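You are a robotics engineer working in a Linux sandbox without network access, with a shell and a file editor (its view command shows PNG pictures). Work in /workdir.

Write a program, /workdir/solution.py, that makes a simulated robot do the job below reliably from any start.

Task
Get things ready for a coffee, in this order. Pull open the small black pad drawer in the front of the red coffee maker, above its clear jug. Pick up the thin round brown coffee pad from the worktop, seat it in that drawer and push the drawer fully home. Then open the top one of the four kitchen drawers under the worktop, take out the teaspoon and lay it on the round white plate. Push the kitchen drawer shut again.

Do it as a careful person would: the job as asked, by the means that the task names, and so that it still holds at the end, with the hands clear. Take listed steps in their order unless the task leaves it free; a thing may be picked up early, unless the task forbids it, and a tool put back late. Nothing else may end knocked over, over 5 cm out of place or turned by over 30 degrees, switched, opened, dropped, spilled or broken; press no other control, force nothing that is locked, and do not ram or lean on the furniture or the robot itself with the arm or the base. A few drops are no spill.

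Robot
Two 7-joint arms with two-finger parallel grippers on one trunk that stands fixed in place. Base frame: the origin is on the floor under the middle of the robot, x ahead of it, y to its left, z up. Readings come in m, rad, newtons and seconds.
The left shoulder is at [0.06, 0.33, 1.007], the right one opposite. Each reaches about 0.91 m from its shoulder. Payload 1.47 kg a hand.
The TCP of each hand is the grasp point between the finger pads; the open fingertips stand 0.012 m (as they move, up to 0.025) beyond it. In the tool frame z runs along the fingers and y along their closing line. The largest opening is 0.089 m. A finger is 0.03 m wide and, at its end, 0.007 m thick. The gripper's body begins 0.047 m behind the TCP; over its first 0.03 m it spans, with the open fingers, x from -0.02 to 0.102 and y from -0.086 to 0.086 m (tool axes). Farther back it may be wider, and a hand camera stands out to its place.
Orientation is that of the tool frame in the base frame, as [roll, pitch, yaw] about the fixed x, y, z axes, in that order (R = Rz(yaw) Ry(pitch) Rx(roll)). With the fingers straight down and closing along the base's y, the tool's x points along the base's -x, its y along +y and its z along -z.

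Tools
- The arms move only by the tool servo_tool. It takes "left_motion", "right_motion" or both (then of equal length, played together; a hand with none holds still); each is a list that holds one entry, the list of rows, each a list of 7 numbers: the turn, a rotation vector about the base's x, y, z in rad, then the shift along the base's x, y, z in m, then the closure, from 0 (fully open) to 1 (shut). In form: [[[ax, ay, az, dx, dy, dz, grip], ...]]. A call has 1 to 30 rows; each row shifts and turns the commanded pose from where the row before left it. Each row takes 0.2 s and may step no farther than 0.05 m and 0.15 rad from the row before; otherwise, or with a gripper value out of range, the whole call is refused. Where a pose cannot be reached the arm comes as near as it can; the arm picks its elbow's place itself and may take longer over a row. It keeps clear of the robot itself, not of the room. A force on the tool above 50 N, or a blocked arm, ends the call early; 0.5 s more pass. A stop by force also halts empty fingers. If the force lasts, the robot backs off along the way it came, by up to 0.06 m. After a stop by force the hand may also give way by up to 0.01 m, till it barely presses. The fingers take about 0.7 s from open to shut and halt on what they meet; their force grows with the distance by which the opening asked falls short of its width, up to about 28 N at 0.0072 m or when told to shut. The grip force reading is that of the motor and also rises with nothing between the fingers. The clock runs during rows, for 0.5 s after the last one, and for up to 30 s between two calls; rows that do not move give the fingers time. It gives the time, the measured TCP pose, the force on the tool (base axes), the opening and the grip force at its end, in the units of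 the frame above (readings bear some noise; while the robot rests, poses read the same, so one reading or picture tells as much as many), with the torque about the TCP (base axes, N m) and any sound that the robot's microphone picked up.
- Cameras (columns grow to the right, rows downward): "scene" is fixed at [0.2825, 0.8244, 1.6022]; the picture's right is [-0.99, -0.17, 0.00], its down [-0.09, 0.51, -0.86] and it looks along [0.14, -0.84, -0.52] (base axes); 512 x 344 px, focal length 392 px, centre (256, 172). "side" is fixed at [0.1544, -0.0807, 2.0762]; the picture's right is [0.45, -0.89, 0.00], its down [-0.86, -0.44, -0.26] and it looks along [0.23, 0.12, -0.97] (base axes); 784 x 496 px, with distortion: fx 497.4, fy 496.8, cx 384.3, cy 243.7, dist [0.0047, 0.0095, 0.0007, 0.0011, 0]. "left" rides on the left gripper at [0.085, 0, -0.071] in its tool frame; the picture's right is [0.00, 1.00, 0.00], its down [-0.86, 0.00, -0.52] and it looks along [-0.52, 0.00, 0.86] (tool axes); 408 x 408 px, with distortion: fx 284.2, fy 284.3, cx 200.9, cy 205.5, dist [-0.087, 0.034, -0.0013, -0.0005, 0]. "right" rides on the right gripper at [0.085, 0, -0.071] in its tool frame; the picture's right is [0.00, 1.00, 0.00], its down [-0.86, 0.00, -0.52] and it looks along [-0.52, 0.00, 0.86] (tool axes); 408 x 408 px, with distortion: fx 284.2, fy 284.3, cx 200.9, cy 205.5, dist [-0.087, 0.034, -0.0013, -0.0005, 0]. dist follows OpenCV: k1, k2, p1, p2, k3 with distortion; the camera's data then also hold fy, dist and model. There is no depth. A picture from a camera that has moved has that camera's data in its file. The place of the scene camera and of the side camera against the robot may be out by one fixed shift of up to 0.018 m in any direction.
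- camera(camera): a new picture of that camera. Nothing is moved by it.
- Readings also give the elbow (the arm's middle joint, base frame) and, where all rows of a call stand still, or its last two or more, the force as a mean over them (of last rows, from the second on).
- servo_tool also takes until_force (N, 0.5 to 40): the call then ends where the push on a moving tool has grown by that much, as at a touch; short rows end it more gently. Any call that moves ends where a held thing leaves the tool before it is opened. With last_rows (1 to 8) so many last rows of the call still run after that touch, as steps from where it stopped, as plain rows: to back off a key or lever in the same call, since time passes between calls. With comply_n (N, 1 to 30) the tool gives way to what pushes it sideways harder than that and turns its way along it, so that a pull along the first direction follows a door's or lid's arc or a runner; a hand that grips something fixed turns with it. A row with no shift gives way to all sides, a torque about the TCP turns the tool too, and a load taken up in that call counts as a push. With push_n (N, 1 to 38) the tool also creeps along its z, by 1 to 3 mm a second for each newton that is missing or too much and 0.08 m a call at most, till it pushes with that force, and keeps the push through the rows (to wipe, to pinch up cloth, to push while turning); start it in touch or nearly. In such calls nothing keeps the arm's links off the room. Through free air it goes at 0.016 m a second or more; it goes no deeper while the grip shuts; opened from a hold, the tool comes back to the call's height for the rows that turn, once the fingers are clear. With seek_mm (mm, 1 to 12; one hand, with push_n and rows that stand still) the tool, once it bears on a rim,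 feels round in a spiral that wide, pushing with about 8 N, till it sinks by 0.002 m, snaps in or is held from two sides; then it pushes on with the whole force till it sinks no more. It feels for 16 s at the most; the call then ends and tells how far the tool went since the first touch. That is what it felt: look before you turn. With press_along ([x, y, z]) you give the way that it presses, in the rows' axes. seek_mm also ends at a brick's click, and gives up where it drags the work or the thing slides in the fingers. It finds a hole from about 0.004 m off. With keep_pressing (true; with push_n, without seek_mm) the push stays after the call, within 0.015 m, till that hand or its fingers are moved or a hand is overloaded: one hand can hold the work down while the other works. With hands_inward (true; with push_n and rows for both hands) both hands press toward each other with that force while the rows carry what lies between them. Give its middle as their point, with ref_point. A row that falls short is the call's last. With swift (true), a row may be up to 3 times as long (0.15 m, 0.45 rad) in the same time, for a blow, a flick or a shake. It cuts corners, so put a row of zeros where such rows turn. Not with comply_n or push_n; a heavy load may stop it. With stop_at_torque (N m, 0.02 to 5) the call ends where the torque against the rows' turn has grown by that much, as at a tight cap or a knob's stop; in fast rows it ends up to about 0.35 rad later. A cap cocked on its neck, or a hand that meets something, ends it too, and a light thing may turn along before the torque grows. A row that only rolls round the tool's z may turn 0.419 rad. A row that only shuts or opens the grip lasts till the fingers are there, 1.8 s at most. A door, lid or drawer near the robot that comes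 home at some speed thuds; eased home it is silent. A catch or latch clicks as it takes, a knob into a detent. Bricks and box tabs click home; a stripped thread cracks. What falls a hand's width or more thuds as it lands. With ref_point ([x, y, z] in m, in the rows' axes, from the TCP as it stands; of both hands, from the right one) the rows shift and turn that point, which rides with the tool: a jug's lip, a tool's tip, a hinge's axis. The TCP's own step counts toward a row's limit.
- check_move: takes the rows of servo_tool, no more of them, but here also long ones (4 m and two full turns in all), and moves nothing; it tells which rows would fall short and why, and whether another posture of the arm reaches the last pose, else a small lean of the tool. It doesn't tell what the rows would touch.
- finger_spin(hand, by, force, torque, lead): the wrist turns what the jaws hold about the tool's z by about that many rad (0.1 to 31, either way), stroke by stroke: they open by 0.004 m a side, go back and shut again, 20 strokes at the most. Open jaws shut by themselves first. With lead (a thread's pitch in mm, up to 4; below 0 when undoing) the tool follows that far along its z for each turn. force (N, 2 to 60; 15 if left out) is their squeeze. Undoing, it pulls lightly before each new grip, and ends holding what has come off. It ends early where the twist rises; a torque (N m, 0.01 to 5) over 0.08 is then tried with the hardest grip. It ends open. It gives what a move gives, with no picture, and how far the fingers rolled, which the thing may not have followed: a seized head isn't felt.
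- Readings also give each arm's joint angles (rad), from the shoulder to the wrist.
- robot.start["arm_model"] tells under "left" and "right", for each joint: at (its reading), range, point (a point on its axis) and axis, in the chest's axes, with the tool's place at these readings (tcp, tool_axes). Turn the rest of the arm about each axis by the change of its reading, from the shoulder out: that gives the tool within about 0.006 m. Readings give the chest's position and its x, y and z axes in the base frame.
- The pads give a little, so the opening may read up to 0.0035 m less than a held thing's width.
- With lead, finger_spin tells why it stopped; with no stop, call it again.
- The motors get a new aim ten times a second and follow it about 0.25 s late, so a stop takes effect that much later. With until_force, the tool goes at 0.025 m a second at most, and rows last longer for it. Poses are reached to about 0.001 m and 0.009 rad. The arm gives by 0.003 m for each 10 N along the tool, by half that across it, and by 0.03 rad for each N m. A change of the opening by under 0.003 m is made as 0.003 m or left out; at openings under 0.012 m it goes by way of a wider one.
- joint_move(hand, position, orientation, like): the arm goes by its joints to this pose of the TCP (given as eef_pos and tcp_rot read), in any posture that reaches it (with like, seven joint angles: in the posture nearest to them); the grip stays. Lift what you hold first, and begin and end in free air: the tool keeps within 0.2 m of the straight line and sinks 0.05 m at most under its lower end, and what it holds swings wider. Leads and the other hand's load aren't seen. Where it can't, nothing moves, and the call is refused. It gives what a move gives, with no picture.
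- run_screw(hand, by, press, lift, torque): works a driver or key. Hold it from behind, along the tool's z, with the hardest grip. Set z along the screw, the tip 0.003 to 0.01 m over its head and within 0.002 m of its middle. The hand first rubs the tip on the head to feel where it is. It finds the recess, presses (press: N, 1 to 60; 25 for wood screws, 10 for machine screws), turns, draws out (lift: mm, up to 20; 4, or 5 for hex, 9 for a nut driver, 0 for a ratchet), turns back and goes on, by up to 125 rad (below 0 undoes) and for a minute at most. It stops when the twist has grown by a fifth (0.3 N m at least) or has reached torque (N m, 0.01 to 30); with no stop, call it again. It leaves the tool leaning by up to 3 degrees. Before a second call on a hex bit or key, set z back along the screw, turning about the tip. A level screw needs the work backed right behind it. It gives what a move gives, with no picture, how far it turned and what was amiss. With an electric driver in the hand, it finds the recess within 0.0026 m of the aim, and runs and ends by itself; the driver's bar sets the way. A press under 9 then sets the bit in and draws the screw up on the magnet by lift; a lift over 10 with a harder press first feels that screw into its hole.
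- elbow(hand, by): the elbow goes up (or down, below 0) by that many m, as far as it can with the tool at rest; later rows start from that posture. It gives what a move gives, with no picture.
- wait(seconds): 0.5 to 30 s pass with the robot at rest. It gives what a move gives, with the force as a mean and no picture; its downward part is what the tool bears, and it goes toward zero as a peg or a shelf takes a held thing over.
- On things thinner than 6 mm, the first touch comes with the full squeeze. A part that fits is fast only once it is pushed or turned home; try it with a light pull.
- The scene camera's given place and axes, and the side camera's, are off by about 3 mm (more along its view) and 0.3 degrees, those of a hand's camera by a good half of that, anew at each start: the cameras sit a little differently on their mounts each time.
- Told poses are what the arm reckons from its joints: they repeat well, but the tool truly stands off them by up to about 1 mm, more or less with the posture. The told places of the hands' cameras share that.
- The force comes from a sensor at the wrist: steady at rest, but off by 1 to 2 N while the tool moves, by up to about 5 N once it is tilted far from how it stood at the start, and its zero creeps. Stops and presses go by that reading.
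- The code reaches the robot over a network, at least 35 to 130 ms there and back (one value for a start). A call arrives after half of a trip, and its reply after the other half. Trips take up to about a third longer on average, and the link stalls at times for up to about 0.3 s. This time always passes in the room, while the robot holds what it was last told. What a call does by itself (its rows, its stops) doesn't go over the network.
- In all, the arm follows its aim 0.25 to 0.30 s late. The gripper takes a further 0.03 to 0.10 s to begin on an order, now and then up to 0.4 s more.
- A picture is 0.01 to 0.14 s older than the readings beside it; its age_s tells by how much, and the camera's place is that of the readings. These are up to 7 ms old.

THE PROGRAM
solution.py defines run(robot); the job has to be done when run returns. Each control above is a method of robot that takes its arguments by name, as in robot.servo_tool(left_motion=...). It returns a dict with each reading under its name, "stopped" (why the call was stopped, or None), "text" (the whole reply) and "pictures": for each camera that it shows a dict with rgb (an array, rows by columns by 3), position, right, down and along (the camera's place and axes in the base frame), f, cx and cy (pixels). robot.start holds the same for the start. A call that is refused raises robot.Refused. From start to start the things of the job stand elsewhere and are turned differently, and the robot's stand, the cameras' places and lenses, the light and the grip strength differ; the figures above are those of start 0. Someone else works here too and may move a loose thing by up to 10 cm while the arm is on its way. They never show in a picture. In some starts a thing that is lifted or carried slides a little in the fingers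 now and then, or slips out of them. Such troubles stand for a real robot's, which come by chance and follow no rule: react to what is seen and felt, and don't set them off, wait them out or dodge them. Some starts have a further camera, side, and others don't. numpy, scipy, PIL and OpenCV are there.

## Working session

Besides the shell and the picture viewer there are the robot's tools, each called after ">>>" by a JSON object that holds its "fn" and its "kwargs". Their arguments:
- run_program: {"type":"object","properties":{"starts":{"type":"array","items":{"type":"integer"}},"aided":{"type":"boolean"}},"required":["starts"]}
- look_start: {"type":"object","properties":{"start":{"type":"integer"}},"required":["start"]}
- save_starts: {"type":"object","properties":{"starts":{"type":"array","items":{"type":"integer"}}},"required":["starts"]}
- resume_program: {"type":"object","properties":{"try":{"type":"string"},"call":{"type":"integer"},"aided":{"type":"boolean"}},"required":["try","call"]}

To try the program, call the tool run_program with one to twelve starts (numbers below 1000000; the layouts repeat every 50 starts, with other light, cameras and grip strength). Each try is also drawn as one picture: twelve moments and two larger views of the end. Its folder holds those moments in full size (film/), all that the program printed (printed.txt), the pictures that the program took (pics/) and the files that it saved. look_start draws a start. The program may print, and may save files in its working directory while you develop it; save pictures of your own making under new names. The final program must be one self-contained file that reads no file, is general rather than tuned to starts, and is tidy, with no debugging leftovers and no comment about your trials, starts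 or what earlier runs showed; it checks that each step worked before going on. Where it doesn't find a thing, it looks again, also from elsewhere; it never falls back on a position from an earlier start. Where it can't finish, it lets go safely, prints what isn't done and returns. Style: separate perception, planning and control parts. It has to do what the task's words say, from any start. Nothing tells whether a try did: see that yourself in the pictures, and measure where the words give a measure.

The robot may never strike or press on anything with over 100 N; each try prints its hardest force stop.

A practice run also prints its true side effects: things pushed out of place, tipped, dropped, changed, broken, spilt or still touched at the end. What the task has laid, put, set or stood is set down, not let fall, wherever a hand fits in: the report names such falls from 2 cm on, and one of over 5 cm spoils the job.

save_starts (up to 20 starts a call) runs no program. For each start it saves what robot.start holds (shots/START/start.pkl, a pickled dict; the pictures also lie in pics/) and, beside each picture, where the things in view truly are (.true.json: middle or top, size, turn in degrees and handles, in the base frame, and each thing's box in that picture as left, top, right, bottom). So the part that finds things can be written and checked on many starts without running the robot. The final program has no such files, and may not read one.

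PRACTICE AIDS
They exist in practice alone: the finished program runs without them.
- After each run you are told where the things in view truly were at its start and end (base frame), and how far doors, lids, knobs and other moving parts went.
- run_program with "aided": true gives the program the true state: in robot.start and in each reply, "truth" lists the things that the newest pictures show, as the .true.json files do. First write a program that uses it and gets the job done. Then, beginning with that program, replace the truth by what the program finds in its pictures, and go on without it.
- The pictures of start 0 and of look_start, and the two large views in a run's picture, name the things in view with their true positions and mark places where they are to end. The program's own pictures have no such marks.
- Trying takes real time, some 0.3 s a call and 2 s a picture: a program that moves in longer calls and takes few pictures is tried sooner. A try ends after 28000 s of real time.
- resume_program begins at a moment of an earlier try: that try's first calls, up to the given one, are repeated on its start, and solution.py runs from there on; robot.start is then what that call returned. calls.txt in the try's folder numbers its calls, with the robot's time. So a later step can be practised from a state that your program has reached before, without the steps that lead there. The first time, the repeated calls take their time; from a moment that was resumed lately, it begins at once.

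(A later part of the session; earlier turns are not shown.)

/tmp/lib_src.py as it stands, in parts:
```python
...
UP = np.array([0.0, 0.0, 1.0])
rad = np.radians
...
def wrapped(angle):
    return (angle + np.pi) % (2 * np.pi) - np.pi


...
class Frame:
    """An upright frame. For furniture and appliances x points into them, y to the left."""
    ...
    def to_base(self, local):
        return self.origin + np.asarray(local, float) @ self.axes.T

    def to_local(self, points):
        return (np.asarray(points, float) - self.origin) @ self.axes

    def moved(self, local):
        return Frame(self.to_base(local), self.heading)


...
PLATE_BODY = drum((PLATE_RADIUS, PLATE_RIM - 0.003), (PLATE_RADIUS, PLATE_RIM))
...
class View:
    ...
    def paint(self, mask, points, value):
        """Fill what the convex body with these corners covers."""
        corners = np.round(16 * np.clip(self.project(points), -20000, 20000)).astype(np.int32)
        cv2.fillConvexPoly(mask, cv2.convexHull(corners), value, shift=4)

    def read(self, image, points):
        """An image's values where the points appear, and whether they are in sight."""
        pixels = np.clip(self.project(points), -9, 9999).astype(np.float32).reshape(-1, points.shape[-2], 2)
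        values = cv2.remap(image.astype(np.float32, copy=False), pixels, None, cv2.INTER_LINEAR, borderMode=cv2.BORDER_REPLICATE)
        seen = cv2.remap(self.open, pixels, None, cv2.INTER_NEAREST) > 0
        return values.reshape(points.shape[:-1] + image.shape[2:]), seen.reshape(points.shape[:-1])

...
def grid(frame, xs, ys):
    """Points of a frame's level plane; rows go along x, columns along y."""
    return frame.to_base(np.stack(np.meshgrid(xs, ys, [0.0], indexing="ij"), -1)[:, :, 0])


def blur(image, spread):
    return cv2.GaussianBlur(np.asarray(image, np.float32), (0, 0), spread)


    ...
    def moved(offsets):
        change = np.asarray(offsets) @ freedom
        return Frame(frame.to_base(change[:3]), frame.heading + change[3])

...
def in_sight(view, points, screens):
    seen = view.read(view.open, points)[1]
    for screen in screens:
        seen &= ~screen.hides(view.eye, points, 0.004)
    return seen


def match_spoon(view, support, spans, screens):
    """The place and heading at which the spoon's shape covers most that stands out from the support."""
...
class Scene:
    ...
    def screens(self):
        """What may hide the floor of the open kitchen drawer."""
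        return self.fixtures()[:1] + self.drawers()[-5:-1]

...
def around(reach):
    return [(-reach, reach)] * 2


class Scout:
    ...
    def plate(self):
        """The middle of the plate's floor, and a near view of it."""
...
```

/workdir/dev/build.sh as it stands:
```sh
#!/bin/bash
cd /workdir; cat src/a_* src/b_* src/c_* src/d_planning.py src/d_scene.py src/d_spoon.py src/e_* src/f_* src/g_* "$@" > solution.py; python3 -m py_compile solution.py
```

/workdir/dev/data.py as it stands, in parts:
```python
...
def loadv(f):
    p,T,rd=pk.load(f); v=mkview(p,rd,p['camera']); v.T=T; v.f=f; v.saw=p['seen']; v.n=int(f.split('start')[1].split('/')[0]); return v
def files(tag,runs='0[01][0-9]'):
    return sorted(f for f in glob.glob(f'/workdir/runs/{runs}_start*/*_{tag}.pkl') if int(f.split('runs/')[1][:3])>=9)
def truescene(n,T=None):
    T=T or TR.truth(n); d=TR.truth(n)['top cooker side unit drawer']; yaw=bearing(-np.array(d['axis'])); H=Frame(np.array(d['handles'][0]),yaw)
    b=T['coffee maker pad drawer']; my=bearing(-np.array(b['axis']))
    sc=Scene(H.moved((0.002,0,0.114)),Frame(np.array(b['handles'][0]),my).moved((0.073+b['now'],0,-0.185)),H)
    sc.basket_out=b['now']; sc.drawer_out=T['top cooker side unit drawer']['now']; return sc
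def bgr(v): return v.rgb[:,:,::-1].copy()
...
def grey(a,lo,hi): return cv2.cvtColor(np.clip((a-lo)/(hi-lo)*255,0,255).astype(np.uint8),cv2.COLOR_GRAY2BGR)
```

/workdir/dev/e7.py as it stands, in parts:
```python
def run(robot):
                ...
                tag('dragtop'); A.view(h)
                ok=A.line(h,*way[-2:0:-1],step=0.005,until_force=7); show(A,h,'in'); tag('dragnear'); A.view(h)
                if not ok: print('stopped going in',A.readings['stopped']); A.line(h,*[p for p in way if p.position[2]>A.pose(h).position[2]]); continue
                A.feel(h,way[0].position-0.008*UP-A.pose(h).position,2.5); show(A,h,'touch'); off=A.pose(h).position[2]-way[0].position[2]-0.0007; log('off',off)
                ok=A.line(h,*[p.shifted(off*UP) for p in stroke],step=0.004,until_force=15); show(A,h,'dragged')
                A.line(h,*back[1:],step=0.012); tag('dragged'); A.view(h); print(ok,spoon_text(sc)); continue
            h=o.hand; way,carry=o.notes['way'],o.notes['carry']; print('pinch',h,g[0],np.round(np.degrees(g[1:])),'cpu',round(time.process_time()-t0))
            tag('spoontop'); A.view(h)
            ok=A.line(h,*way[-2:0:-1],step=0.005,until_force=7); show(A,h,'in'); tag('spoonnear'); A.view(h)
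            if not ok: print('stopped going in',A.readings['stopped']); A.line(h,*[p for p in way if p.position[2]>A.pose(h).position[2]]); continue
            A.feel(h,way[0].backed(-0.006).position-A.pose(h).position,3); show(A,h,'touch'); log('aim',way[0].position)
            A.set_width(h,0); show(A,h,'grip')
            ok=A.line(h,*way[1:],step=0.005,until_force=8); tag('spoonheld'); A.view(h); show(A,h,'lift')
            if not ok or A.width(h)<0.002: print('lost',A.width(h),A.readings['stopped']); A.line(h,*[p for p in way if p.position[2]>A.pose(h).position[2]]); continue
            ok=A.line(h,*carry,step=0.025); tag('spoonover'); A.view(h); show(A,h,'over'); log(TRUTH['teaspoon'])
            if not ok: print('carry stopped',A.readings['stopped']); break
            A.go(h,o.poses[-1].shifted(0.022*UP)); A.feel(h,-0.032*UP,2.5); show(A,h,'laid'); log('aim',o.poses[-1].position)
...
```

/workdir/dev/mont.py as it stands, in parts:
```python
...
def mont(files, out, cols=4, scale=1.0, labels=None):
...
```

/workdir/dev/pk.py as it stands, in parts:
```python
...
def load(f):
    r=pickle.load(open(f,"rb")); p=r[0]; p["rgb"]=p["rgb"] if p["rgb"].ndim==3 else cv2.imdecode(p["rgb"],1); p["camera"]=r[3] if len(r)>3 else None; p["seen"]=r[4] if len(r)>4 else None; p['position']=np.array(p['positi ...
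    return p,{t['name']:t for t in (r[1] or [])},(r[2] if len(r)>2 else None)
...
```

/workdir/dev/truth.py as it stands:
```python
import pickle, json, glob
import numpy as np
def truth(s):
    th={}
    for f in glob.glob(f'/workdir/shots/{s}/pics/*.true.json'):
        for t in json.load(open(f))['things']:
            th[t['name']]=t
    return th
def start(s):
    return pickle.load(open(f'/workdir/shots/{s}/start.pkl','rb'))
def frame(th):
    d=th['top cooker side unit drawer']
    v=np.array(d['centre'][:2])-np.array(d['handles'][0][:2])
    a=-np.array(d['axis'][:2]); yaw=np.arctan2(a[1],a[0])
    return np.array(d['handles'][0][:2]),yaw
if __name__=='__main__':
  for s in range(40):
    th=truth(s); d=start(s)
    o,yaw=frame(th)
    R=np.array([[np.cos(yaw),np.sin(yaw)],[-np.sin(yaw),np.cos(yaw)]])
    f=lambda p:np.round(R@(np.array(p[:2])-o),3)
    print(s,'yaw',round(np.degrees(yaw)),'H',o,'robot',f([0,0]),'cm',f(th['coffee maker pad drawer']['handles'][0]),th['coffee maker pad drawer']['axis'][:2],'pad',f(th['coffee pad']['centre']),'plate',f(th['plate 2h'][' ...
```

```bash
cd /workdir; cat src/c_perception.py
```

```text
# ======================================================================================
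# Perception: finding things in pictures
# ======================================================================================

class View:
    """A picture with the geometry of its camera. A hand's camera has part of it hidden by that hand."""

    def __init__(self, picture, tool=None, width=None):
        self.colour = np.log(picture["rgb"].astype(np.float32) + 6)
        self.eye = np.array(picture["position"], float)
        self.axes = np.array([picture["right"], picture["down"], picture["along"]], float)
        self.focal = np.array([picture["f"], picture.get("fy", picture["f"])], float)
        self.centre = np.array([picture["cx"], picture["cy"]], float)
        self.distortion = np.array(picture.get("dist", np.zeros(5)), float)
        self.open = np.zeros(self.colour.shape[:2], np.uint8)
        self.open[2:-2, 2:-2] = 1
        if tool is not None:
            for part in hand_in_view(width):
                self.paint(self.open, tool.carry(part), 0)

    def project(self, points):
        local = (points - self.eye) @ self.axes.T
        x, y = np.moveaxis(local[..., :2] / np.maximum(local[..., 2:], 1e-3), -1, 0)
        k1, k2, p1, p2, k3 = self.distortion
        square = np.minimum(x * x + y * y, 2.0)
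        scale = 1 + square * (k1 + square * (k2 + square * k3)) + 2 * np.clip(p1 * y + p2 * x, -0.1, 0.1)
        return np.stack([x * scale + p2 * square, y * scale + p1 * square], -1) * self.focal + self.centre

    def on_level(self, pixels, height):
        """The points at that height which the pixels show."""
        matrix = np.array([[self.focal[0], 0, self.centre[0]], [0, self.focal[1], self.centre[1]], [0, 0, 1]])
        flat = cv2.undistortPoints(np.reshape(pixels, (-1, 1, 2)).astype(float), matrix, self.distortion)[:, 0]
        rays = np.column_stack([flat, np.ones(len(flat))]) @ self.axes
        return self.eye + rays * (height - self.eye[2]) / np.minimum(rays[:, 2:], -1e-3)

    def paint(self, mask, points, value):
        """Fill what the convex body with these corners covers."""
        corners = np.round(16 * np.clip(self.project(points), -20000, 20000)).astype(np.int32)
        cv2.fillConvexPoly(mask, cv2.convexHull(corners), value, shift=4)

    def read(self, image, points):
        """An image's values where the points appear, and whether they are in sight."""
        pixels = np.clip(self.project(points), -9, 9999).astype(np.float32).reshape(-1, points.shape[-2], 2)
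        values = cv2.remap(image.astype(np.float32, copy=False), pixels, None, cv2.INTER_LINEAR, borderMode=cv2.BORDER_REPLICATE)
        seen = cv2.remap(self.open, pixels, None, cv2.INTER_NEAREST) > 0
        return values.reshape(points.shape[:-1] + image.shape[2:]), seen.reshape(points.shape[:-1])

    @property
    def brightness(self):
        return self.colour.mean(axis=2)

    @property
    def warmth(self):
        return self.colour[..., 0] - self.colour[..., 2]

    @property
    def redness(self):
        return self.colour[..., 0] - self.colour[..., 1]


def grid(frame, xs, ys):
    """Points of a frame's level plane; rows go along x, columns along y."""
    return frame.to_base(np.stack(np.meshgrid(xs, ys, [0.0], indexing="ij"), -1)[:, :, 0])


def blur(image, spread):
    return cv2.GaussianBlur(np.asarray(image, np.float32), (0, 0), spread)


def find_worktop(pairs):
    """The worktop's front edge, or None, from pairs of views that were taken a short way apart.

    Its speckles look alike in both views only when they are taken to lie at the right height."""
    def sweep(first, second):
        pixels = np.stack(np.meshgrid(*map(np.arange, first.open.shape[::-1])), -1)
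        rays = first.on_level(pixels, first.eye[2] - 1).reshape(*first.open.shape, 3) - first.eye
        one, two = (blur(view.brightness, 0.7) - blur(view.brightness, 2.0) for view in (first, second))
        one, two = (np.clip(detail / np.sqrt(blur(detail ** 2, 2.0) + 1e-5), -2, 2) for detail in (one, two))
        for height in heights:
            other, seen = second.read(two, first.eye + rays * (first.eye[2] - height))
            yield ((blur(one * other, 4.0) / np.sqrt(blur(one ** 2, 4.0) * blur(other ** 2, 4.0) + 1e-3)) * seen * first.open)[::3, ::3]

    heights = np.arange(0.7, 1.1, 0.005)
    volumes = [np.array(list(sweep(*pair))) for pair in pairs]
    support = sum(np.maximum(volume - 0.4, 0).sum(axis=(1, 2)) for volume in volumes)
    level = np.argmax(support)
    height = np.average(heights, weights=np.maximum(support - 0.6 * support[level], 0) * (np.abs(heights - heights[level]) < 0.02))
    points = []
    for (first, _), volume in zip(pairs, volumes):
        level_here = (volume[level] > 0.5) & (np.abs(volume.argmax(0) - level) <= 2)
        level_here = ndimage.binary_opening(level_here, np.ones((5, 5)))
        points.append(first.on_level(3 * np.argwhere(level_here)[:, ::-1], height) if level_here.any() else np.zeros((0, 3)))
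    points = np.vstack(points)
    if len(points) < 500:
        return None
    edges = []
    for heading in rad(np.arange(-90, 90.1, 0.5)):
        counts, bins = np.histogram(points @ towards(heading), np.arange(0, 1.2, 0.004))
        before = np.concatenate([[0], np.cumsum(counts)])
        step = before[10:] - 3 * before[:-10]
        edges.append((step.max(), bins[step.argmax()], heading))
    _, distance, heading = max(edges)
    return Frame(distance * towards(heading) + height * UP, heading)


def climb(score, steps):
    """The offsets, each of about the size of its step, at which the score is highest; and that score."""
    simplex = np.vstack([np.zeros(len(steps)), np.diag(steps)])
    best = optimize.minimize(lambda offsets: -score(offsets), simplex[0], method="Nelder-Mead",
                             options=dict(initial_simplex=simplex, xatol=1e-4, fatol=1e-5))
    return best.x, -best.fun


def across(view, line):
    """Unit vectors that cross a line (second last axis) squarely as the view shows it."""
    vectors = np.cross(np.gradient(line, axis=-2), line - view.eye)
    return vectors / np.linalg.norm(vectors, axis=-1, keepdims=True)


def refine_edge(views, kitchen):
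    """Move the worktop's edge to where its grey face meets the cream of the units below."""
    views = [view for view in views if kitchen.to_local(view.eye)[0] < -0.08]
    if not views:
        return kitchen
    images = [blur(view.warmth + 0.3 * view.brightness, 0.8) for view in views]
    kitchen = kitchen.moved((0, np.mean([kitchen.to_local(view.eye)[1] for view in views]), 0))
    line = np.linspace((0, -0.7, -WORKTOP_THICKNESS), (0, 0.7, -WORKTOP_THICKNESS), 140)

    def frame(inward, swing):
        return Frame(kitchen.to_base((inward, 0, 0)), kitchen.heading + swing)

    def score(offsets):
        points, total = frame(*offsets).to_base(line), 0.0
        for view, image in zip(views, images):
            step = across(view, points) * np.linalg.norm(points - view.eye, axis=1, keepdims=True) * 1.5 / view.focal[0]
            (under, over), seen = view.read(image, np.array([points + step, points - step]))
            total += np.sum(np.clip(under - over, -0.25, 0.25) * seen.all(0))
        return total

    kitchen = frame(*max(product(np.arange(-0.02, 0.03, 0.002), rad(np.arange(-2, 2.1, 0.4))), key=score))
    return frame(*climb(score, (0.001, 0.002))[0])


def handle_contrast(view, image, lines):
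    """How much darker and greyer than their surroundings handles with these middle lines are."""
    offsets = BAR_RADIUS * across(view, lines)
    (left, inner_left, inner_right, right), seen = view.read(image, np.array([lines + share * offsets for share in (-1.5, -0.6, 0.6, 1.5)]))
    contrast = np.clip(left - inner_left, -0.4, 0.4) + np.clip(right - inner_right, -0.4, 0.4)
    return np.mean((contrast - 0.5 * np.minimum(np.abs(left - right), 0.8)) * seen.all(0), axis=-1)


def handle_images(views):
    return [blur(view.brightness + view.warmth, 0.6) for view in views]


def find_handle(views, kitchen):
    """The top one of the four handles that stand in a column under the worktop, or None."""
    places = np.array([(x, y, -BAR_DEPTH) for x in (-0.008, -0.004, 0, 0.004) for y in np.arange(-1.0, 1.0, 0.004)])
    column = HANDLE_LINE - DRAWER_PITCH * np.arange(4)[:, None, None] * UP
    lines = kitchen.to_base(places[:, None, None] + column)
    scores = [handle_contrast(view, image, lines).mean(1).reshape(4, -1).max(0) for view, image in zip(views, handle_images(views))]
    score = np.max(scores, axis=0)
    return kitchen.moved((0, places[score.argmax(), 1], -BAR_DEPTH)) if score.max() > 0.11 else None


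def refine_handle(views, handle):
    """The handle's place from near views, or None if they do not show it there."""
    images = handle_images(views)

    def score(offsets):
        return sum(handle_contrast(view, image, handle.to_base(HANDLE_LINE + np.asarray(offsets)[..., None, :])) for view, image in zip(views, images))

    trials = np.array(list(product(np.arange(-0.016, 0.0161, 0.002), repeat=3)))
    handle = handle.moved(trials[score(trials).argmax()])
    offsets, best = climb(score, (0.001, 0.001, 0.001))
    return handle.moved(offsets) if best > 0.1 * len(views) else None


def find_drawer(views, handle):
    """The handle's place somewhere along the drawer's runner, or None."""
    outs = np.arange(0, DRAWER_TRAVEL, 0.003)
    lines = handle.to_base(HANDLE_LINE - outs[:, None, None] * (1, 0, 0))
    score = sum(handle_contrast(view, image, lines) for view, image in zip(views, handle_images(views)))
    return refine_handle(views, handle.moved((-outs[score.argmax()], 0, 0)))


def outline(view, corners):
    """Points along the outline that a convex body shows, and steps of one pixel outward from them."""
    pixels = view.project(corners).astype(np.float32)
    hull = cv2.convexHull(pixels, returnPoints=False)[:, 0]
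    hull = np.append(hull, hull[0])
    way = np.append(0, np.cumsum(np.linalg.norm(np.diff(pixels[hull], axis=0), axis=1)))
    places = np.linspace(0, way[-1], int(np.clip(way[-1] / 5, 24, 200)))
    points = np.column_stack([np.interp(places, way, coordinate) for coordinate in corners[hull].T])
    steps = across(view, points) * ((points - view.eye) @ view.axes[2] / view.focal[0])[:, None]
    return points, steps * np.sign(np.sum(steps * (points - corners.mean(0))))


def fit_outline(views, images, bodies, frame, freedom, spreads):
    """Move a frame till the outlines of its convex bodies lie where the images fall from 1 to 0.

    freedom holds the rows of (x, y, z, heading) along which it may move; spreads are the
    blurs in pixels, from coarse to fine. Also gives the share of the outline that is borne out."""
    def moved(offsets):
        change = np.asarray(offsets) @ freedom
        return Frame(frame.to_base(change[:3]), frame.heading + change[3])

    def falls(offsets):
        there, found = moved(offsets), []
        for view, image, probe in zip(views, blurred, probes):
            (inside, outside), seen = view.read(image, there.to_base(probe))
            found.append((inside - outside)[seen.all(0)])
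        return np.concatenate(found)

    for spread in spreads:
        blurred, probes = [blur(image, spread) for image in images], []
        for view in views:
            points, steps = map(np.vstack, zip(*(outline(view, frame.to_base(body)) for body in bodies)))
            probes.append(frame.to_local(np.array([points - 1.5 * spread * steps, points + 1.5 * spread * steps])))
        frame = moved(climb(lambda offsets: np.clip(falls(offsets), -0.2, 1).sum(), np.full(len(freedom), 0.002 * spread))[0])
    return frame, falls(np.zeros(len(freedom)))


SLIDING = np.eye(4)[:2]
FREE = np.diag([1.0, 1.0, 1.0, 6.0])


def red_image(view):
    red, green = np.exp(view.colour[..., 0]), np.exp(view.colour[..., 1] + np.median(view.redness))
    plain = view.redness - np.median(view.redness) > 0.9
    return np.clip((red - green) / (np.median((red - green)[plain]) if plain.sum() > 50 else 100), 0, 1.2)


def find_maker(views, kitchen):
    """The coffee maker: the place on the worktop where its build covers red in all views. Or None."""
    places = grid(kitchen, np.arange(0.06, 0.5, 0.015), np.arange(-1.0, 1.0, 0.015)).reshape(-1, 3)
    inside = np.vstack([0.75 * body[::3] + 0.25 * body.mean(0) for body in MAKER_BODIES])
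    images, fits = [red_image(view) for view in views], []
    for heading in kitchen.heading + rad([0, -20, 20, -40, 40]):
        points = places[:, None] + inside @ turn("z", heading).T
        cover = sum(np.mean((red - 0.5) * seen, axis=1) for red, seen in (view.read(image > 0.5, points) for view, image in zip(views, images)))
        if cover.max() > 0.2:
            fits.append(fit_outline(views, images, MAKER_BODIES, Frame(places[cover.argmax()], heading), FREE[[0, 1, 3]], (6, 3)))
    return max(fits, key=lambda fit: fit[1].sum())[0] if fits else None


def refine_maker(views, maker):
    """The coffee maker's place from near views, or None if they do not show it there."""
    maker, found = fit_outline(views, [red_image(view) for view in views], MAKER_BODIES, maker, FREE, (10, 5, 2, 1))
    return maker if np.sum(found > 0.3) > 50 * len(views) and np.mean(found > 0.3) > 0.3 else None


def dark_image(view):
    return np.clip(1.7 - 2.2 * np.exp(view.colour.max(axis=2) - np.median(view.brightness)), 0, 1) * (red_image(view) < 0.2)


def find_basket(view, maker):
    """The frame of the black pad drawer, somewhere along its runner, or None."""
    dark, free = dark_image(view), view.open.copy()
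    view.paint(free, maker.to_base(MAKER_BODIES[1]), 0)
    evidence = (np.maximum(dark, brown_image(view)) - 0.6) * free
    fits = []
    for out in np.arange(0, BASKET_TRAVEL + 0.005, 0.002):
        covered = np.zeros_like(free)
        for body in BASKET_BODIES:
            view.paint(covered, maker.moved((-out, 0, 0)).to_base(body), 1)
        fits.append((np.sum(evidence * covered), np.sum(free * covered), out))
    score, area, out = max(fits)
    if score < 0.05 * area or area < 300:
        return None
    basket = maker.moved((-out, 0, 0))
    return basket if out < 0.06 else fit_outline([view], [dark], BASKET_BODIES, basket, SLIDING, (2, 1))[0]


def find_disc(view, image, radius, frame, spans):
    """The middle of the circle in the frame's level round which the image falls most, and by how much.

    spans are the ranges of x and y to search. Rim that is out of sight counts against a circle."""
    step = min(0.003, radius / 20)
    points = grid(frame, *(np.arange(low - radius, high + radius, step) for low, high in spans))
    values, seen = view.read(image, points)
    seen = ndimage.binary_erosion(seen, iterations=2)
    slopes = -4 * np.array(np.gradient(blur(values, 1.0))) * seen
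    slopes /= np.maximum(1, np.hypot(*slopes))
    offsets = np.mgrid[-1 - int(radius / step):2 + int(radius / step), -1 - int(radius / step):2 + int(radius / step)]
    lengths = np.maximum(np.hypot(*offsets), 1)
    ring = np.maximum(0, 1.5 - np.abs(lengths - radius / step))
    ring /= ring.sum()
    fall = sum(cv2.filter2D(slope, -1, ring * offset / lengths, borderType=cv2.BORDER_CONSTANT) for slope, offset in zip(slopes, offsets))
    fall /= 0.3 + 0.7 * cv2.filter2D(seen.astype(np.float32), -1, ring, borderType=cv2.BORDER_CONSTANT)
    return points[np.unravel_index(fall.argmax(), fall.shape)], fall.max()


def brown_image(view):
    warmth, redness, brightness = (blur(image, 0.7) - np.median(image) for image in (view.warmth, view.redness, view.brightness))
    return (np.clip(warmth / 0.4, 0, 1) * np.clip(redness / 0.04 - 1, 0, 1) * np.clip((0.42 - redness) / 0.08, 0, 1)
            * np.clip((warmth - 1.4 * redness) / 0.04, 0, 1) * (brightness > -1.25))


def find_pad(view, support, spans, least):
    """The point under the middle of the pad that lies on the level of the support, or None."""
    image = brown_image(view)
    middle, fall = find_disc(view, image, PAD_RADIUS, support.moved((0, 0, PAD_THICKNESS / 2)), spans)
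    if fall < least:
        return None
    return fit_outline([view], [image], [PAD_BODY], Frame(middle - PAD_THICKNESS / 2 * UP, 0.0), SLIDING, (2, 1))[0].origin


def white_image(view):
    return np.min(view.colour - np.median(view.colour, axis=(0, 1)), axis=2) / 0.4


def clutter(view, pad, heading):
    """How much of the ground beside the pad, across that heading, is taken by white or red things."""
    ground = np.array(list(product((-0.016, 0, 0.016), (-0.058, -0.05, -0.042, 0.042, 0.05, 0.058), (0.01,))))
    taken, seen = view.read((blur(white_image(view), 2) > 0.6) | (red_image(view) > 0.5), Frame(pad, heading).to_base(ground))
    return float(np.mean(taken * seen))


def find_plate(view, worktop, spans, least):
    """The point on the worktop under the middle of the white plate, or None."""
    image = white_image(view)
    middle, fall = find_disc(view, image, PLATE_RADIUS, worktop.moved((0, 0, PLATE_RIM)), spans)
    if fall < least:
        return None
    return fit_outline([view], [image], [PLATE_BODY], Frame(middle - PLATE_RIM * UP, 0.0), SLIDING, (2, 1))[0].origin


def spoon_outline():
    """Points all round the spoon's edge."""
    side = SPOON * (1, -1, 1)
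    corners = np.vstack([SPOON, side[-2::-1]])
    way = np.append(0, np.cumsum(np.linalg.norm(np.diff(corners, axis=0), axis=1)))
    return np.column_stack([np.interp(np.arange(0, way[-1], 0.0025), way, coordinate) for coordinate in corners.T])


def in_sight(view, points, screens):
    seen = view.read(view.open, points)[1]
    for screen in screens:
        seen &= ~screen.hides(view.eye, points, 0.004)
    return seen


def match_spoon(view, support, spans, screens):
    """The place and heading at which the spoon's shape covers most that stands out from the support."""
    step, reach = 0.0015, 54
    points = grid(support.moved((0, 0, 0.007)), *(np.arange(low, high, step) for low, high in spans))
    seen = in_sight(view, points, screens)
    if seen.sum() < 200:
        return None
    nearest = tuple(ndimage.distance_transform_edt(~seen, return_distances=False, return_indices=True))
    values = view.read(blur(view.brightness, 0.6), points)[0][nearest]
    ground = cv2.medianBlur(np.clip(44 * values, 0, 255).astype(np.uint8), 35) / 44
    contrast = np.abs(values - ground) + 2.0 * np.hypot(*np.gradient(values - blur(values, 3)))
    grain = blur(cv2.medianBlur(np.clip(255 * contrast, 0, 255).astype(np.uint8), 45), 5) / 255
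    evidence = ((np.clip((contrast - 1.5 * grain) / (0.2 + grain), 0, 1) - 0.25) * seen).astype(np.float32)
    best = None
    for heading in rad(np.arange(0, 360, 4)):
        x, y = np.tensordot(turn("z", -heading)[:2, :2], step * np.mgrid[-reach:reach + 1, -reach:reach + 1], 1)
        beyond = np.maximum(np.abs(y) - np.interp(x, SPOON[:, 0], SPOON[:, 1]), np.abs(x) - SPOON[-1, 0])
        shape = np.clip(1 - beyond / step, 0, 1) * np.where(x < 0.024, 1.0, 0.6)
        band = (beyond > 0.004) & (beyond < 0.012)
        scores = (cv2.filter2D(evidence, -1, shape / shape.sum(), borderType=cv2.BORDER_CONSTANT)
                  - 0.7 * cv2.filter2D(evidence + 0.25 * seen.astype(np.float32), -1, band / band.sum(), borderType=cv2.BORDER_CONSTANT))
        if best is None or scores.max() > best[0]:
            best = scores.max(), Frame(points[np.unravel_index(scores.argmax(), scores.shape)] - 0.007 * UP, support.heading + heading)
    return best


def fit_spoon(view, spoon, screens):
    """Move the spoon a little, till its outline lies along edges."""
    line = spoon_outline()
    points = spoon.to_base(line)
    steps = across(view, points) * ((points - view.eye) @ view.axes[2] / view.focal[0])[:, None]
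    seen, image = in_sight(view, points, screens), blur(view.brightness, 0.7)

    def score(offsets):
        offsets = np.asarray(offsets)[..., None, :]
        there = spoon.to_base(line + offsets * (1, 1, 0) + offsets[..., 2:] * np.cross(UP, line) / 0.06)
        (one, two), _ = view.read(image, np.array([there - steps, there + steps]))
        return np.sum(np.minimum(np.abs(one - two) / 0.2, 1) * seen, axis=-1) / max(seen.sum(), 1)

    trials = np.array(list(product(np.arange(-4, 5) * 0.0015, np.arange(-5, 6) * 0.0008, np.arange(-4, 5) * 0.001)))
    first = trials[np.argmax(score(trials) - 8 * np.linalg.norm(trials, axis=1))]
    x, y, swing = first + climb(lambda offsets: score(first + offsets), np.full(3, 0.0005))[0]
    return Frame(spoon.to_base((x, y, 0)), spoon.heading + swing / 0.06)


def find_spoon(views, support, spans, screens, least):
    """The frame of the spoon that lies on the level of the support, from the best of the views; or None."""
    matches = [(match, view) for view in views if (match := match_spoon(view, support, spans, screens))]
    (score, spoon), view = max(matches, key=lambda entry: entry[0][0], default=((0, None), None))
    return fit_spoon(view, spoon, screens) if score >= least else None
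```

```bash
cd /workdir; dev/build.sh; cat dev/lib.py; ls runs | tail -22; grep -v "^   view" runs/019_start28/log.txt | sed -n '/lay the teaspoon/,$p' | cut -c1-170 | head -80
```

```text
import sys,types,glob
sys.path.insert(0,'/workdir/dev')
_src=''.join(open(f).read() for f in sorted(glob.glob('/workdir/src/[abc]_*'))+['/workdir/src/d_planning.py','/workdir/src/d_scene.py','/workdir/src/d_spoon.py']+sorted(glob.glob('/workdir/src/[e-z]_*')))
open('/tmp/lib_src.py','w').write(_src)
exec(compile(_src,'/tmp/lib_src.py','exec'))
017_start14
018_start16
018_start18
018_start19
018_start20
018_start21
018_start22
018_start23
018_start24
018_start5
018_start8
019_start1
019_start23
019_start25
019_start26
019_start27
019_start28
019_start29
019_start3
019_start32
019_start35
019_start4
STEP lay the teaspoon on the plate 1 t 190.8
  PLATE err [1, 2, 3]
  SPOON err ([1, -2, -5], 1) spoon [-55, 42, -32] yaw -161 tilt 0 out 300
     set_width r t 231.9 p [351, 238, 981] F [0.2, 0.3, 0.3] w 0.0257 
  PLAN right Pinch [-0.012, -0.524, 0.0, 3.142, 0.0] cpu 23
     descend r t 241.9 p [371, 238, 809] F [0.1, 0.2, 0.6] w 0.0257 
     feel r t 245.2 p [381, 242, 789] F [0.1, 0.6, 1.0] w 0.026 FELT
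     set_width r t 246.5 p [380, 241, 789] F [0.2, 1.1, 2.5] w 0.0068 
     ascend r t 256.7 p [351, 237, 980] F [-0.3, 0.4, 0.0] w 0.0068 
     carry_spoon r t 261.2 p [558, -169, 981] F [0.8, -0.1, 0.7] w 0.0068 
  PLATEBELOW err [-18, 10, 3] 8
     feel r t 266.5 p [540, -160, 950] F [0.2, 0.4, 0.9] w 0.0068 FELT
     set_width r t 267.5 p [540, -160, 950] F [0.0, 0.4, 0.2] w 0.026 
     set_width r t 272.7 p [503, -169, 1120] F [0.1, 0.7, 0.0] w 0.0884 
  PLATE err [-3, 5, 3]
CHECK False
STEP lay the teaspoon on the plate 2 t 273.5
  PLATE err [-3, 0, 3]
  SPOON err ([-124, -25, -14], 92) spoon [105, -355, 128] yaw -178 tilt 5 out 300
  PLATE err [-3, 5, 3]
CHECK False
STEP lay the teaspoon on the plate 3 t 281.6
  PLATE err [-3, 5, 3]
  SPOON err ([-30, -5, -14], -9) spoon [105, -355, 128] yaw -178 tilt 5 out 300
     set_width r t 297.8 p [573, -156, 986] F [0.0, 0.4, 0.2] w 0.0257 
  PLAN right Pinch [-0.012, -0.262, 0.0, 0.0, 0.0] cpu 29
     descend r t 300.3 p [573, -156, 965] F [0.1, 0.4, 0.3] w 0.0257 
     feel r t 303.4 p [574, -156, 944] F [-0.2, 0.6, 0.3] w 0.0257 FELT
     set_width r t 304.4 p [575, -156, 945] F [0.4, 0.3, 2.5] w 0.0032 
     ascend r t 307.0 p [573, -156, 985] F [0.0, 0.5, -0.2] w 0.0032 
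     carry_spoon r t 308.0 p [557, -167, 985] F [0.1, 0.3, -0.3] w 0.0032 
  PLATEBELOW err [1, -6, 3] 87
     feel r t 313.1 p [558, -167, 945] F [0.1, 0.4, 0.8] w 0.0027 FELT
     set_width r t 314.1 p [558, -167, 945] F [-0.1, 0.5, 0.1] w 0.026 
     set_width r t 322.1 p [499, -165, 1120] F [-0.2, 0.8, -0.1] w 0.0884 
  PLATE err [-3, 0, 3]
CHECK False
STEP lay the teaspoon on the plate 4 t 322.9
  PLATE err [-3, 4, 3]
  SPOON err ([-136, -32, -16], 90) spoon [93, -366, 130] yaw -175 tilt 21 out 300
  PLATE err [-3, 5, 3]
CHECK False
STEP lay the teaspoon on the plate 5 t 330.9
  PLATE err [-3, 5, 3]
  SPOON err None spoon [93, -366, 130] yaw -175 tilt 21 out 300
  PLATE err [-3, 5, 3]
CHECK False
STEP lay the teaspoon on the plate 6 t 377.4
  PLATE err [-2, 4, 3]
  SPOON err None spoon [93, -366, 130] yaw -175 tilt 21 out 300
  PLATE err [2, 2, 3]
CHECK True
STEP push the kitchen drawer shut 1 t 438.3
     set_width r t 449.3 p [178, 74, 957] F [0.2, 0.2, 0.0] w 0.0444 
     slide r t 453.9 p [177, 75, 877] F [0.1, 0.5, 0.1] w 0.0444 
     set_width r t 455.9 p [176, 74, 877] F [1.3, -1.1, 0.0] w 0.018 
     clamp r t 456.7 p [176, 75, 877] F [0.5, -2.1, 0.2] w 0.018 
     slide r t 461.9 p [331, 74, 877] F [-0.6, -2.5, 2.7] w 0.018 
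     set_width r t 463.0 p [331, 74, 876] F [0.2, 0.3, -0.1] w 0.0449 
     set_width r t 471.4 p [218, 169, 828] F [-0.3, 0.6, 0.6] w 0.0399 
     slide r t 475.6 p [278, 194, 801] F [0.0, 0.5, 0.3] w 0.0396 
     set_width r t 476.8 p [279, 193, 798] F [-1.6, 1.7, -3.4] w 0.0116 
     clamp r t 477.6 p [279, 193, 798] F [-1.4, 0.9, -3.7] w 0.0112 
     slide r t 483.6 p [422, 193, 798] F [9.1, 5.8, -6.7] w 0.0112  heard: click
     slide r t 487.1 p [424, 193, 798] F [-6.8, -3.4, -0.4] w 0.0116 
     slide r t 487.9 p [424, 193, 798] F [-5.7, -2.4, -0.9] w 0.0116 
     set_width r t 490.0 p [424, 194, 798] F [-0.2, 0.7, 0.7] w 0.0399 
     set_width r t 501.9 p [381, 194, 996] F [0.2, 0.6, -0.4] w 0.0887 
  HANDLE err [0, 1, 3] -0.1 out 0 true 0 room 300
CHECK True
END [] cpu 55
```

>>> {"fn": "run_program", "kwargs": {"starts": [2]}}

```text
start 2: the program ran to its end; ended at 368 s after 224 calls; force stops 0; side effects: none; picture: runs/020_start2/film.png
truly, at the start (base frame, m): coffee maker pad drawer middle [0.764, -0.05, 1.09], slid to -0.0 (shut 0.0, open 0.115); coffee pad middle [0.552, 0.072, 0.915], turned 143.0 degrees; coffee basket top [0.775, -0.05, 1.083], turned -90.0 degrees; top cooker side unit drawer middle [0.725, 0.143, 0.778], slid to 0.0 (shut 0.0, open 0.475); plate 2h top [0.6, -0.22, 0.915], turned 0.0 degrees
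truly, at the end (base frame, m): coffee maker pad drawer middle [0.764, -0.05, 1.09], slid to 0.0 (shut 0.0, open 0.115); coffee pad middle [0.776, -0.047, 1.089], turned 143.0 degrees; coffee basket top [0.775, -0.05, 1.083], turned -90.0 degrees; top cooker side unit drawer middle [0.725, 0.143, 0.778], slid to 0.0 (shut 0.0, open 0.475); teaspoon middle [0.601, -0.224, 0.926], turned 108.0 degrees; plate 2h top [0.599, -0.22, 0.915], turned 0.0 degrees
truly, parts that move: coffee maker pad drawer slides from 0 (shut) to 115 (open) mm: -0 at the start, -0 to 110.4 on the way, 0 at the end; top cooker side unit drawer slides from 0 (shut) to 475 (open) mm: 0 at the start, 0 to 349.2 on the way, 0 at the end; coffee maker switch turns from -10 (shut) to 10 (open) degrees: -10 at the start, -10 to -10 on the way, -10 at the end; coffee maker socket switch turns from -10 (shut) to 10 (open) degrees: 10 at the start, 10 to 10 on the way, 10 at the end; toaster browning dial turns from 0 (shut) to 250 (open) degrees: 100 at the start, 100 to 100 on the way, 100 at the end; toaster cancel button slides from 0 (shut) to 2 (open) mm: -0 at the start, -0 to -0 on the way, -0 at the end; second cooker side unit drawer slides from 0 (shut) to 475 (open) mm: 0 at the start, 0 to 0 on the way, 0 at the end; toaster lever slides from 0 (shut) to 76 (open) mm: -0 at the start, -0 to -0 on the way, -0 at the end
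The pad is in the coffee maker and the teaspoon is on the plate.
```

```bash
cd /workdir; ls runs/019_start28/*.pkl | sed 's/.*\///' | tr '\n' ' '; cat dev/mont.py; cat > dev/t.py <<'E'
from data import *
fs=sorted(glob.glob('/workdir/runs/019_start28/*.pkl'))
fs=[f for f in fs if any(k in f for k in('plate','spoonnear'))]
ims=[]
for f in fs[:12]:
    v=loadv(f); im=bgr(v); cv2.putText(im,f.split('/')[-1],(5,20),0,0.6,(0,0,255),2); ims.append(cv2.resize(im,(306,306),interpolation=cv2.INTER_AREA))
while len(ims)%4: ims.append(0*ims[0])
cv2.imwrite('/workdir/view/a.png',np.vstack([np.hstack(ims[i:i+4]) for i in range(0,len(ims),4)]))
E
cd dev; python3 t.py
```

```text
01_worktop.pkl 02_worktop.pkl 03_worktop.pkl 04_worktop.pkl 05_maker.pkl 06_maker.pkl 07_basket.pkl 08_pad.pkl 09_padahead.pkl 10_basket.pkl 11_maker.pkl 12_maker.pkl 13_handleviews.pkl 14_handleviews.pkl 15_plate.pkl 16_spoonindrawer.pkl 17_spoonindrawer.pkl 18_spoonnear.pkl 19_platebelow.pkl 20_plate.pkl 21_plate.pkl 22_spoonnear.pkl 23_plate.pkl 24_plate.pkl 25_spoonnear.pkl 26_platebelow.pkl 27_plate.pkl 28_plate.pkl 29_spoonnear.pkl 30_plate.pkl 31_plate.pkl 32_spoonnear.pkl 33_spoonindrawer.pkl 34_spoonindrawer.pkl 35_spoonindrawer.pkl 36_spoonindrawer.pkl 37_plate.pkl 38_plate.pkl 39_spoonnear.pkl 40_spoonindrawer.pkl 41_spoonindrawer.pkl 42_spoonindrawer.pkl 43_spoonindrawer.pkl 44_plate.pkl 45_handleviews.pkl 46_handleviews.pkl import sys, cv2, numpy as np
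def mont(files, out, cols=4, scale=1.0, labels=None):
    ims=[cv2.imread(f) if isinstance(f,str) else f for f in files]
    ims=[cv2.resize(i,None,fx=scale,fy=scale,interpolation=cv2.INTER_CUBIC if scale>1 else cv2.INTER_AREA) for i in ims]
    h=max(i.shape[0] for i in ims); w=max(i.shape[1] for i in ims)
    rows=(len(ims)+cols-1)//cols
    M=np.zeros((rows*h,cols*w,3),np.uint8)
    for k,i in enumerate(ims):
        r,c=divmod(k,cols)
        M[r*h:r*h+i.shape[0],c*w:c*w+i.shape[1]]=i
        lab=labels[k] if labels else (files[k][-28:] if isinstance(files[k],str) else str(k))
        cv2.putText(M,lab,(c*w+3,r*h+14),cv2.FONT_HERSHEY_SIMPLEX,0.45,(0,255,255),1)
    cv2.imwrite(out,M)
if __name__=='__main__':
    mont(sys.argv[4:],sys.argv[1],int(sys.argv[2]),float(sys.argv[3]))
```

View /workdir/view/a.png

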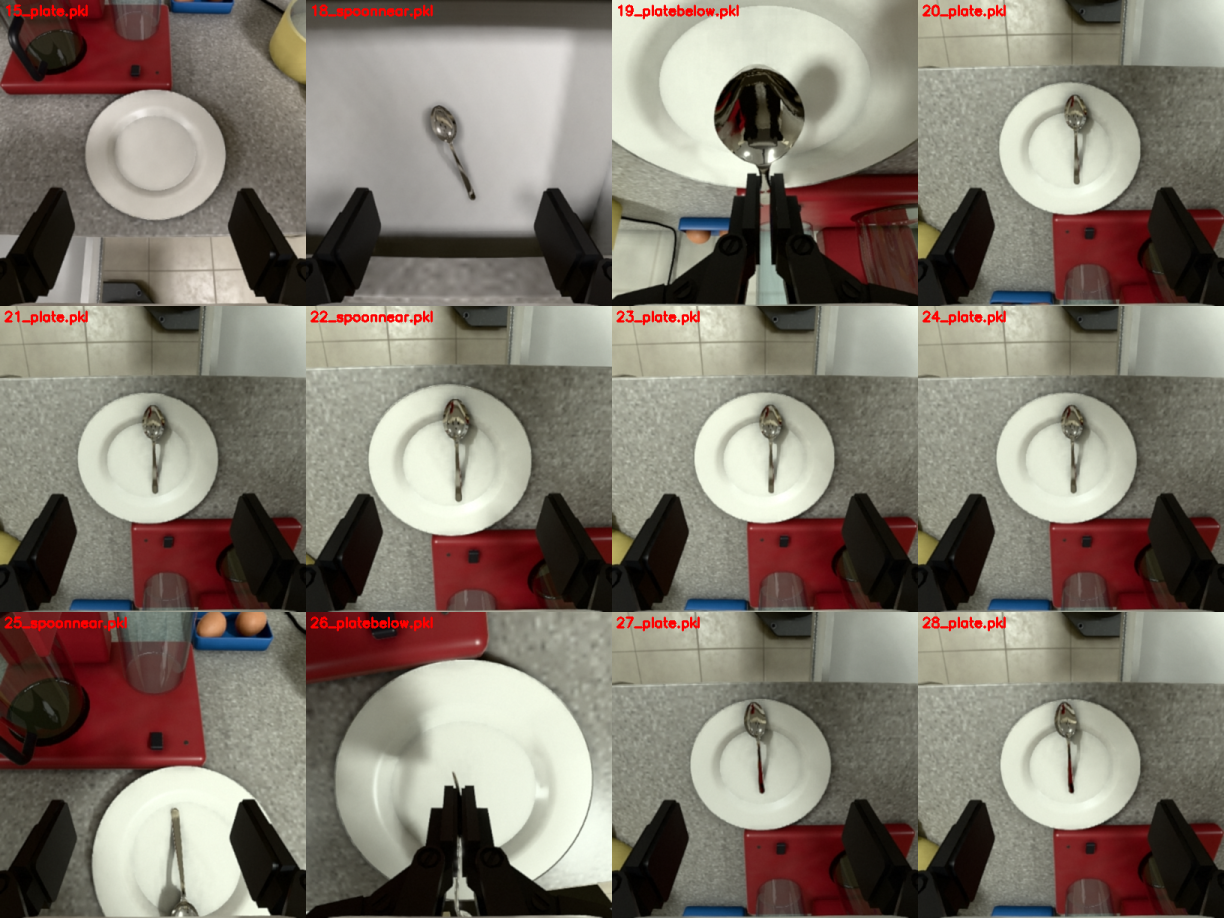

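```bash
cd /workdir; grep -h PLATEBELOW runs/01[789]*/log.txt | tr '\n' ' '; echo; cat > dev/t.py <<'E'
from data import *
# did anything move between the start and later views?
for d in sorted(glob.glob('/workdir/runs/01[789]_start*')):
    n=int(d.split('start')[1]); T0=TR.truth(n); out=[]
    for tag,name,key in (('pad','coffee pad','centre'),('padahead','coffee pad','centre'),('plate','plate 2h','top'),('platebelow','plate 2h','top')):
        for f in sorted(glob.glob(d+f'/*_{tag}.pkl'))[:1]:
            p,T,rd=pk.load(f)
            if name in T and name in T0: out.append((tag,int(1000*np.linalg.norm(np.subtract(T[name][key],T0[name][key])))))
    print(n,out)
E
cd dev; python3 t.py
```

```text
  PLATEBELOW err [4, 5, 0] 3   PLATEBELOW err [4, 4, -1] 18   PLATEBELOW err [3, 3, 1] 1   PLATEBELOW err [0, 0, -4] 13   PLATEBELOW err [-4, -4, -1] 5   PLATEBELOW err [-1, 3, -3] 4   PLATEBELOW err [1, 9, 2] 0   PLATEBELOW err [1, 5, 0] 7   PLATEBELOW err [1, 2, 2] 5   PLATEBELOW err [-9, -12, -1] 4   PLATEBELOW err [-4, 1, 2] 0   PLATEBELOW err [-1, -1, 1] 3   PLATEBELOW err [-6, 6, 2] 8   PLATEBELOW err [-2, 1, 1] 8   PLATEBELOW err [-18, 10, 3] 8   PLATEBELOW err [1, -6, 3] 87   PLATEBELOW err [-7, 12, 0] 3 
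0 [('pad', 0), ('padahead', 0), ('plate', 0), ('platebelow', 0)]
14 [('pad', 0), ('padahead', 0), ('plate', 0), ('platebelow', 0)]
16 [('pad', 0), ('padahead', 0), ('plate', 1), ('platebelow', 1)]
18 [('pad', 0), ('padahead', 0), ('plate', 0), ('platebelow', 0)]
19 [('pad', 0), ('padahead', 0), ('plate', 0), ('platebelow', 0)]
20 [('pad', 0), ('padahead', 0), ('plate', 0), ('platebelow', 0)]
21 [('pad', 0), ('padahead', 0), ('plate', 0), ('platebelow', 0)]
22 [('pad', 0), ('padahead', 0), ('plate', 0), ('platebelow', 0)]
23 [('pad', 0)]
24 [('pad', 0), ('padahead', 0), ('plate', 0), ('platebelow', 0)]
5 [('pad', 0), ('padahead', 0), ('plate', 0), ('platebelow', 0)]
8 [('pad', 0), ('padahead', 0), ('plate', 0), ('platebelow', 0)]
1 [('pad', 0), ('padahead', 0), ('plate', 0)]
23 [('pad', 0)]
25 [('pad', 0), ('padahead', 0), ('plate', 0), ('platebelow', 0)]
26 [('pad', 0), ('padahead', 0), ('plate', 0), ('platebelow', 0)]
27 [('pad', 0), ('padahead', 0), ('plate', 0), ('platebelow', 0)]
28 [('pad', 0), ('padahead', 0), ('plate', 1), ('platebelow', 1)]
29 [('pad', 0), ('padahead', 0), ('plate', 0), ('platebelow', 0)]
3 [('pad', 0), ('padahead', 0), ('plate', 0)]
32 [('pad', 0), ('padahead', 0), ('plate', 0)]
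35 [('pad', 0), ('padahead', 0), ('plate', 0)]
4 [('pad', 0), ('padahead', 0), ('plate', 0)]
```

```bash
cd /workdir; cat > dev/t.py <<'E'
from data import *
import copy
fs=[f for f in files('plate','01[789]')+files('spoonnear','01[789]')]
for f in fs:
    v=loadv(f); T=v.T
    if 'teaspoon' not in T or T['teaspoon']['centre'][2]<0.9: continue
    sc=truescene(v.n,T); plate=Frame(np.array(T['plate 2h']['top']),sc.kitchen.heading); S=Frame(np.array(T['teaspoon']['centre']),rad(T['teaspoon']['yaw']))
    a=match_spoon(v,plate,around(0.115),[])
    w=copy.copy(v); w.open=np.zeros_like(v.open); v.paint(w.open,plate.to_base(PLATE_BODY*(0.95,0.95,1)),1); w.open&=v.open
    b=match_spoon(w,plate,around(0.115),[])
    e=lambda m:(round(float(m[0]),2),(1000*S.to_local(m[1].origin)[:2]).round().astype(int).tolist(),round(np.degrees(wrapped(m[1].heading-S.heading))))
    print(f[14:],e(a),e(b),'off',(1000*plate.to_local(S.origin)).round().astype(int).tolist(),T['teaspoon']['tilt'])
E
cd dev; python3 t.py
```

```text
017_start0/20_plate.pkl (0.59, [0, 5], 0) (0.58, [0, 5], 0) off [-2, 1, 11] 4
017_start14/20_plate.pkl (0.64, [0, 0], 0) (0.63, [0, 0], 0) off [-7, 0, 11] 18
018_start16/22_plate.pkl (0.48, [2, 2], 1) (0.48, [2, 2], 1) off [-2, 2, 11] 5
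018_start18/20_plate.pkl (0.63, [-3, -2], 0) (0.61, [-3, -2], 0) off [3, 2, 11] 10
018_start19/20_plate.pkl (0.56, [-3, -1], -2) (0.56, [-3, -1], -2) off [1, -4, 11] 5
018_start20/20_plate.pkl (0.51, [1, -3], -3) (0.5, [1, -3], -3) off [3, -3, 11] 5
018_start21/20_plate.pkl (0.56, [4, 2], -1) (0.56, [4, 2], -1) off [-4, 4, 11] 6
018_start22/22_plate.pkl (0.63, [2, -2], -2) (0.63, [2, -2], -2) off [-2, -3, 11] 5
018_start24/22_plate.pkl (0.57, [-2, 3], 1) (0.58, [-2, 3], 1) off [-3, 3, 11] 5
018_start5/20_plate.pkl (0.5, [-2, 1], 0) (0.49, [-2, 1], 0) off [6, 2, 11] 6
018_start8/20_plate.pkl (0.56, [5, 4], -2) (0.55, [5, 4], -2) off [-3, 3, 11] 5
019_start25/20_plate.pkl (0.62, [-4, 2], 1) (0.61, [-4, 2], 1) off [0, 0, 12] 4
019_start26/20_plate.pkl (0.57, [1, 4], 1) (0.54, [1, 4], 1) off [-4, 5, 11] 5
019_start27/22_plate.pkl (0.42, [3, -2], 0) (0.42, [3, -2], 0) off [2, 0, 11] 7
019_start28/20_plate.pkl (0.41, [-122, -31], -90) (0.52, [2, -2], -2) off [-17, 9, 12] 5
019_start28/21_plate.pkl (0.41, [-122, -26], 94) (0.53, [2, -2], -2) off [-17, 9, 12] 5
019_start28/23_plate.pkl (0.4, [-122, -26], 94) (0.52, [2, -2], -2) off [-17, 9, 12] 5
019_start28/24_plate.pkl (0.41, [-122, -28], 94) (0.53, [2, -2], -2) off [-17, 9, 12] 5
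019_start28/27_plate.pkl (0.43, [-136, -33], 91) (0.47, [-1, -2], -1) off [-29, -2, 14] 21
019_start28/28_plate.pkl (0.4, [-136, -30], 91) (0.49, [-1, -1], -1) off [-29, -2, 14] 21
019_start28/30_plate.pkl (0.41, [-136, -31], 91) (0.46, [-1, -1], -1) off [-29, -2, 14] 21
019_start28/31_plate.pkl (0.4, [-136, -30], 91) (0.45, [-1, -1], -1) off [-29, -2, 14] 21
019_start28/37_plate.pkl (0.4, [-136, -30], 91) (0.47, [-1, -1], -1) off [-29, -2, 14] 21
019_start28/38_plate.pkl (0.4, [-138, -33], -93) (0.48, [-1, -1], -1) off [-29, -2, 14] 21
019_start28/44_plate.pkl (0.41, [-4, -1], -1) (0.56, [-3, -1], -1) off [-29, -2, 14] 21
019_start29/20_plate.pkl (0.58, [1, -2], -3) (0.57, [1, -2], -3) off [-2, 0, 11] 4
019_start28/22_spoonnear.pkl (0.42, [-1, -2], -2) (0.54, [2, -2], -2) off [-17, 9, 12] 5
019_start28/25_spoonnear.pkl (0.32, [-10, -8], -10) (0.32, [-10, -8], -10) off [-17, 9, 12] 5
019_start28/29_spoonnear.pkl (0.41, [-137, -28], 91) (0.46, [-1, -2], -1) off [-29, -2, 14] 21
019_start28/32_spoonnear.pkl (0.3, [-2, 2], -177) (0.3, [-2, 2], -177) off [-29, -2, 14] 21
019_start28/39_spoonnear.pkl (0.3, [-2, 2], -177) (0.3, [-2, 2], -177) off [-29, -2, 14] 21
```

```bash
cd /workdir; cat > dev/t.py <<'E'
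from data import *
ims=[]
for f in ['019_start28/20_plate.pkl','019_start27/22_plate.pkl','019_start28/18_spoonnear.pkl','018_start16/18_spoonnear.pkl']:
    view=loadv('/workdir/runs/'+f); T=view.T; sc=truescene(view.n,T); c=np.array(T['teaspoon']['centre'])
    support=Frame(c-0.006*UP,sc.kitchen.heading); screens=sc.screens() if c[2]<0.9 else []
    step=0.0015; spans=around(0.15)
    points = grid(support.moved((0, 0, 0.007)), *(np.arange(low, high, step) for low, high in spans))
    seen = in_sight(view, points, screens)
    nearest = tuple(ndimage.distance_transform_edt(~seen, return_distances=False, return_indices=True))
    values = view.read(blur(view.brightness, 0.6), points)[0][nearest]
    ground = cv2.medianBlur(np.clip(44 * values, 0, 255).astype(np.uint8), 35) / 44
    contrast = np.abs(values - ground) + 2.0 * np.hypot(*np.gradient(values - blur(values, 3)))
    grain = blur(cv2.medianBlur(np.clip(255 * contrast, 0, 255).astype(np.uint8), 45), 5) / 255
    evidence = ((np.clip((contrast - 1.5 * grain) / (0.2 + grain), 0, 1) - 0.25) * seen).astype(np.float32)
    ims+= [grey(values,3,5.6),grey(evidence,-0.25,0.75)]
mont(ims,'/workdir/view/a.png',4,1.4)
E
cd dev; python3 t.py
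```

```text
(no output)
```

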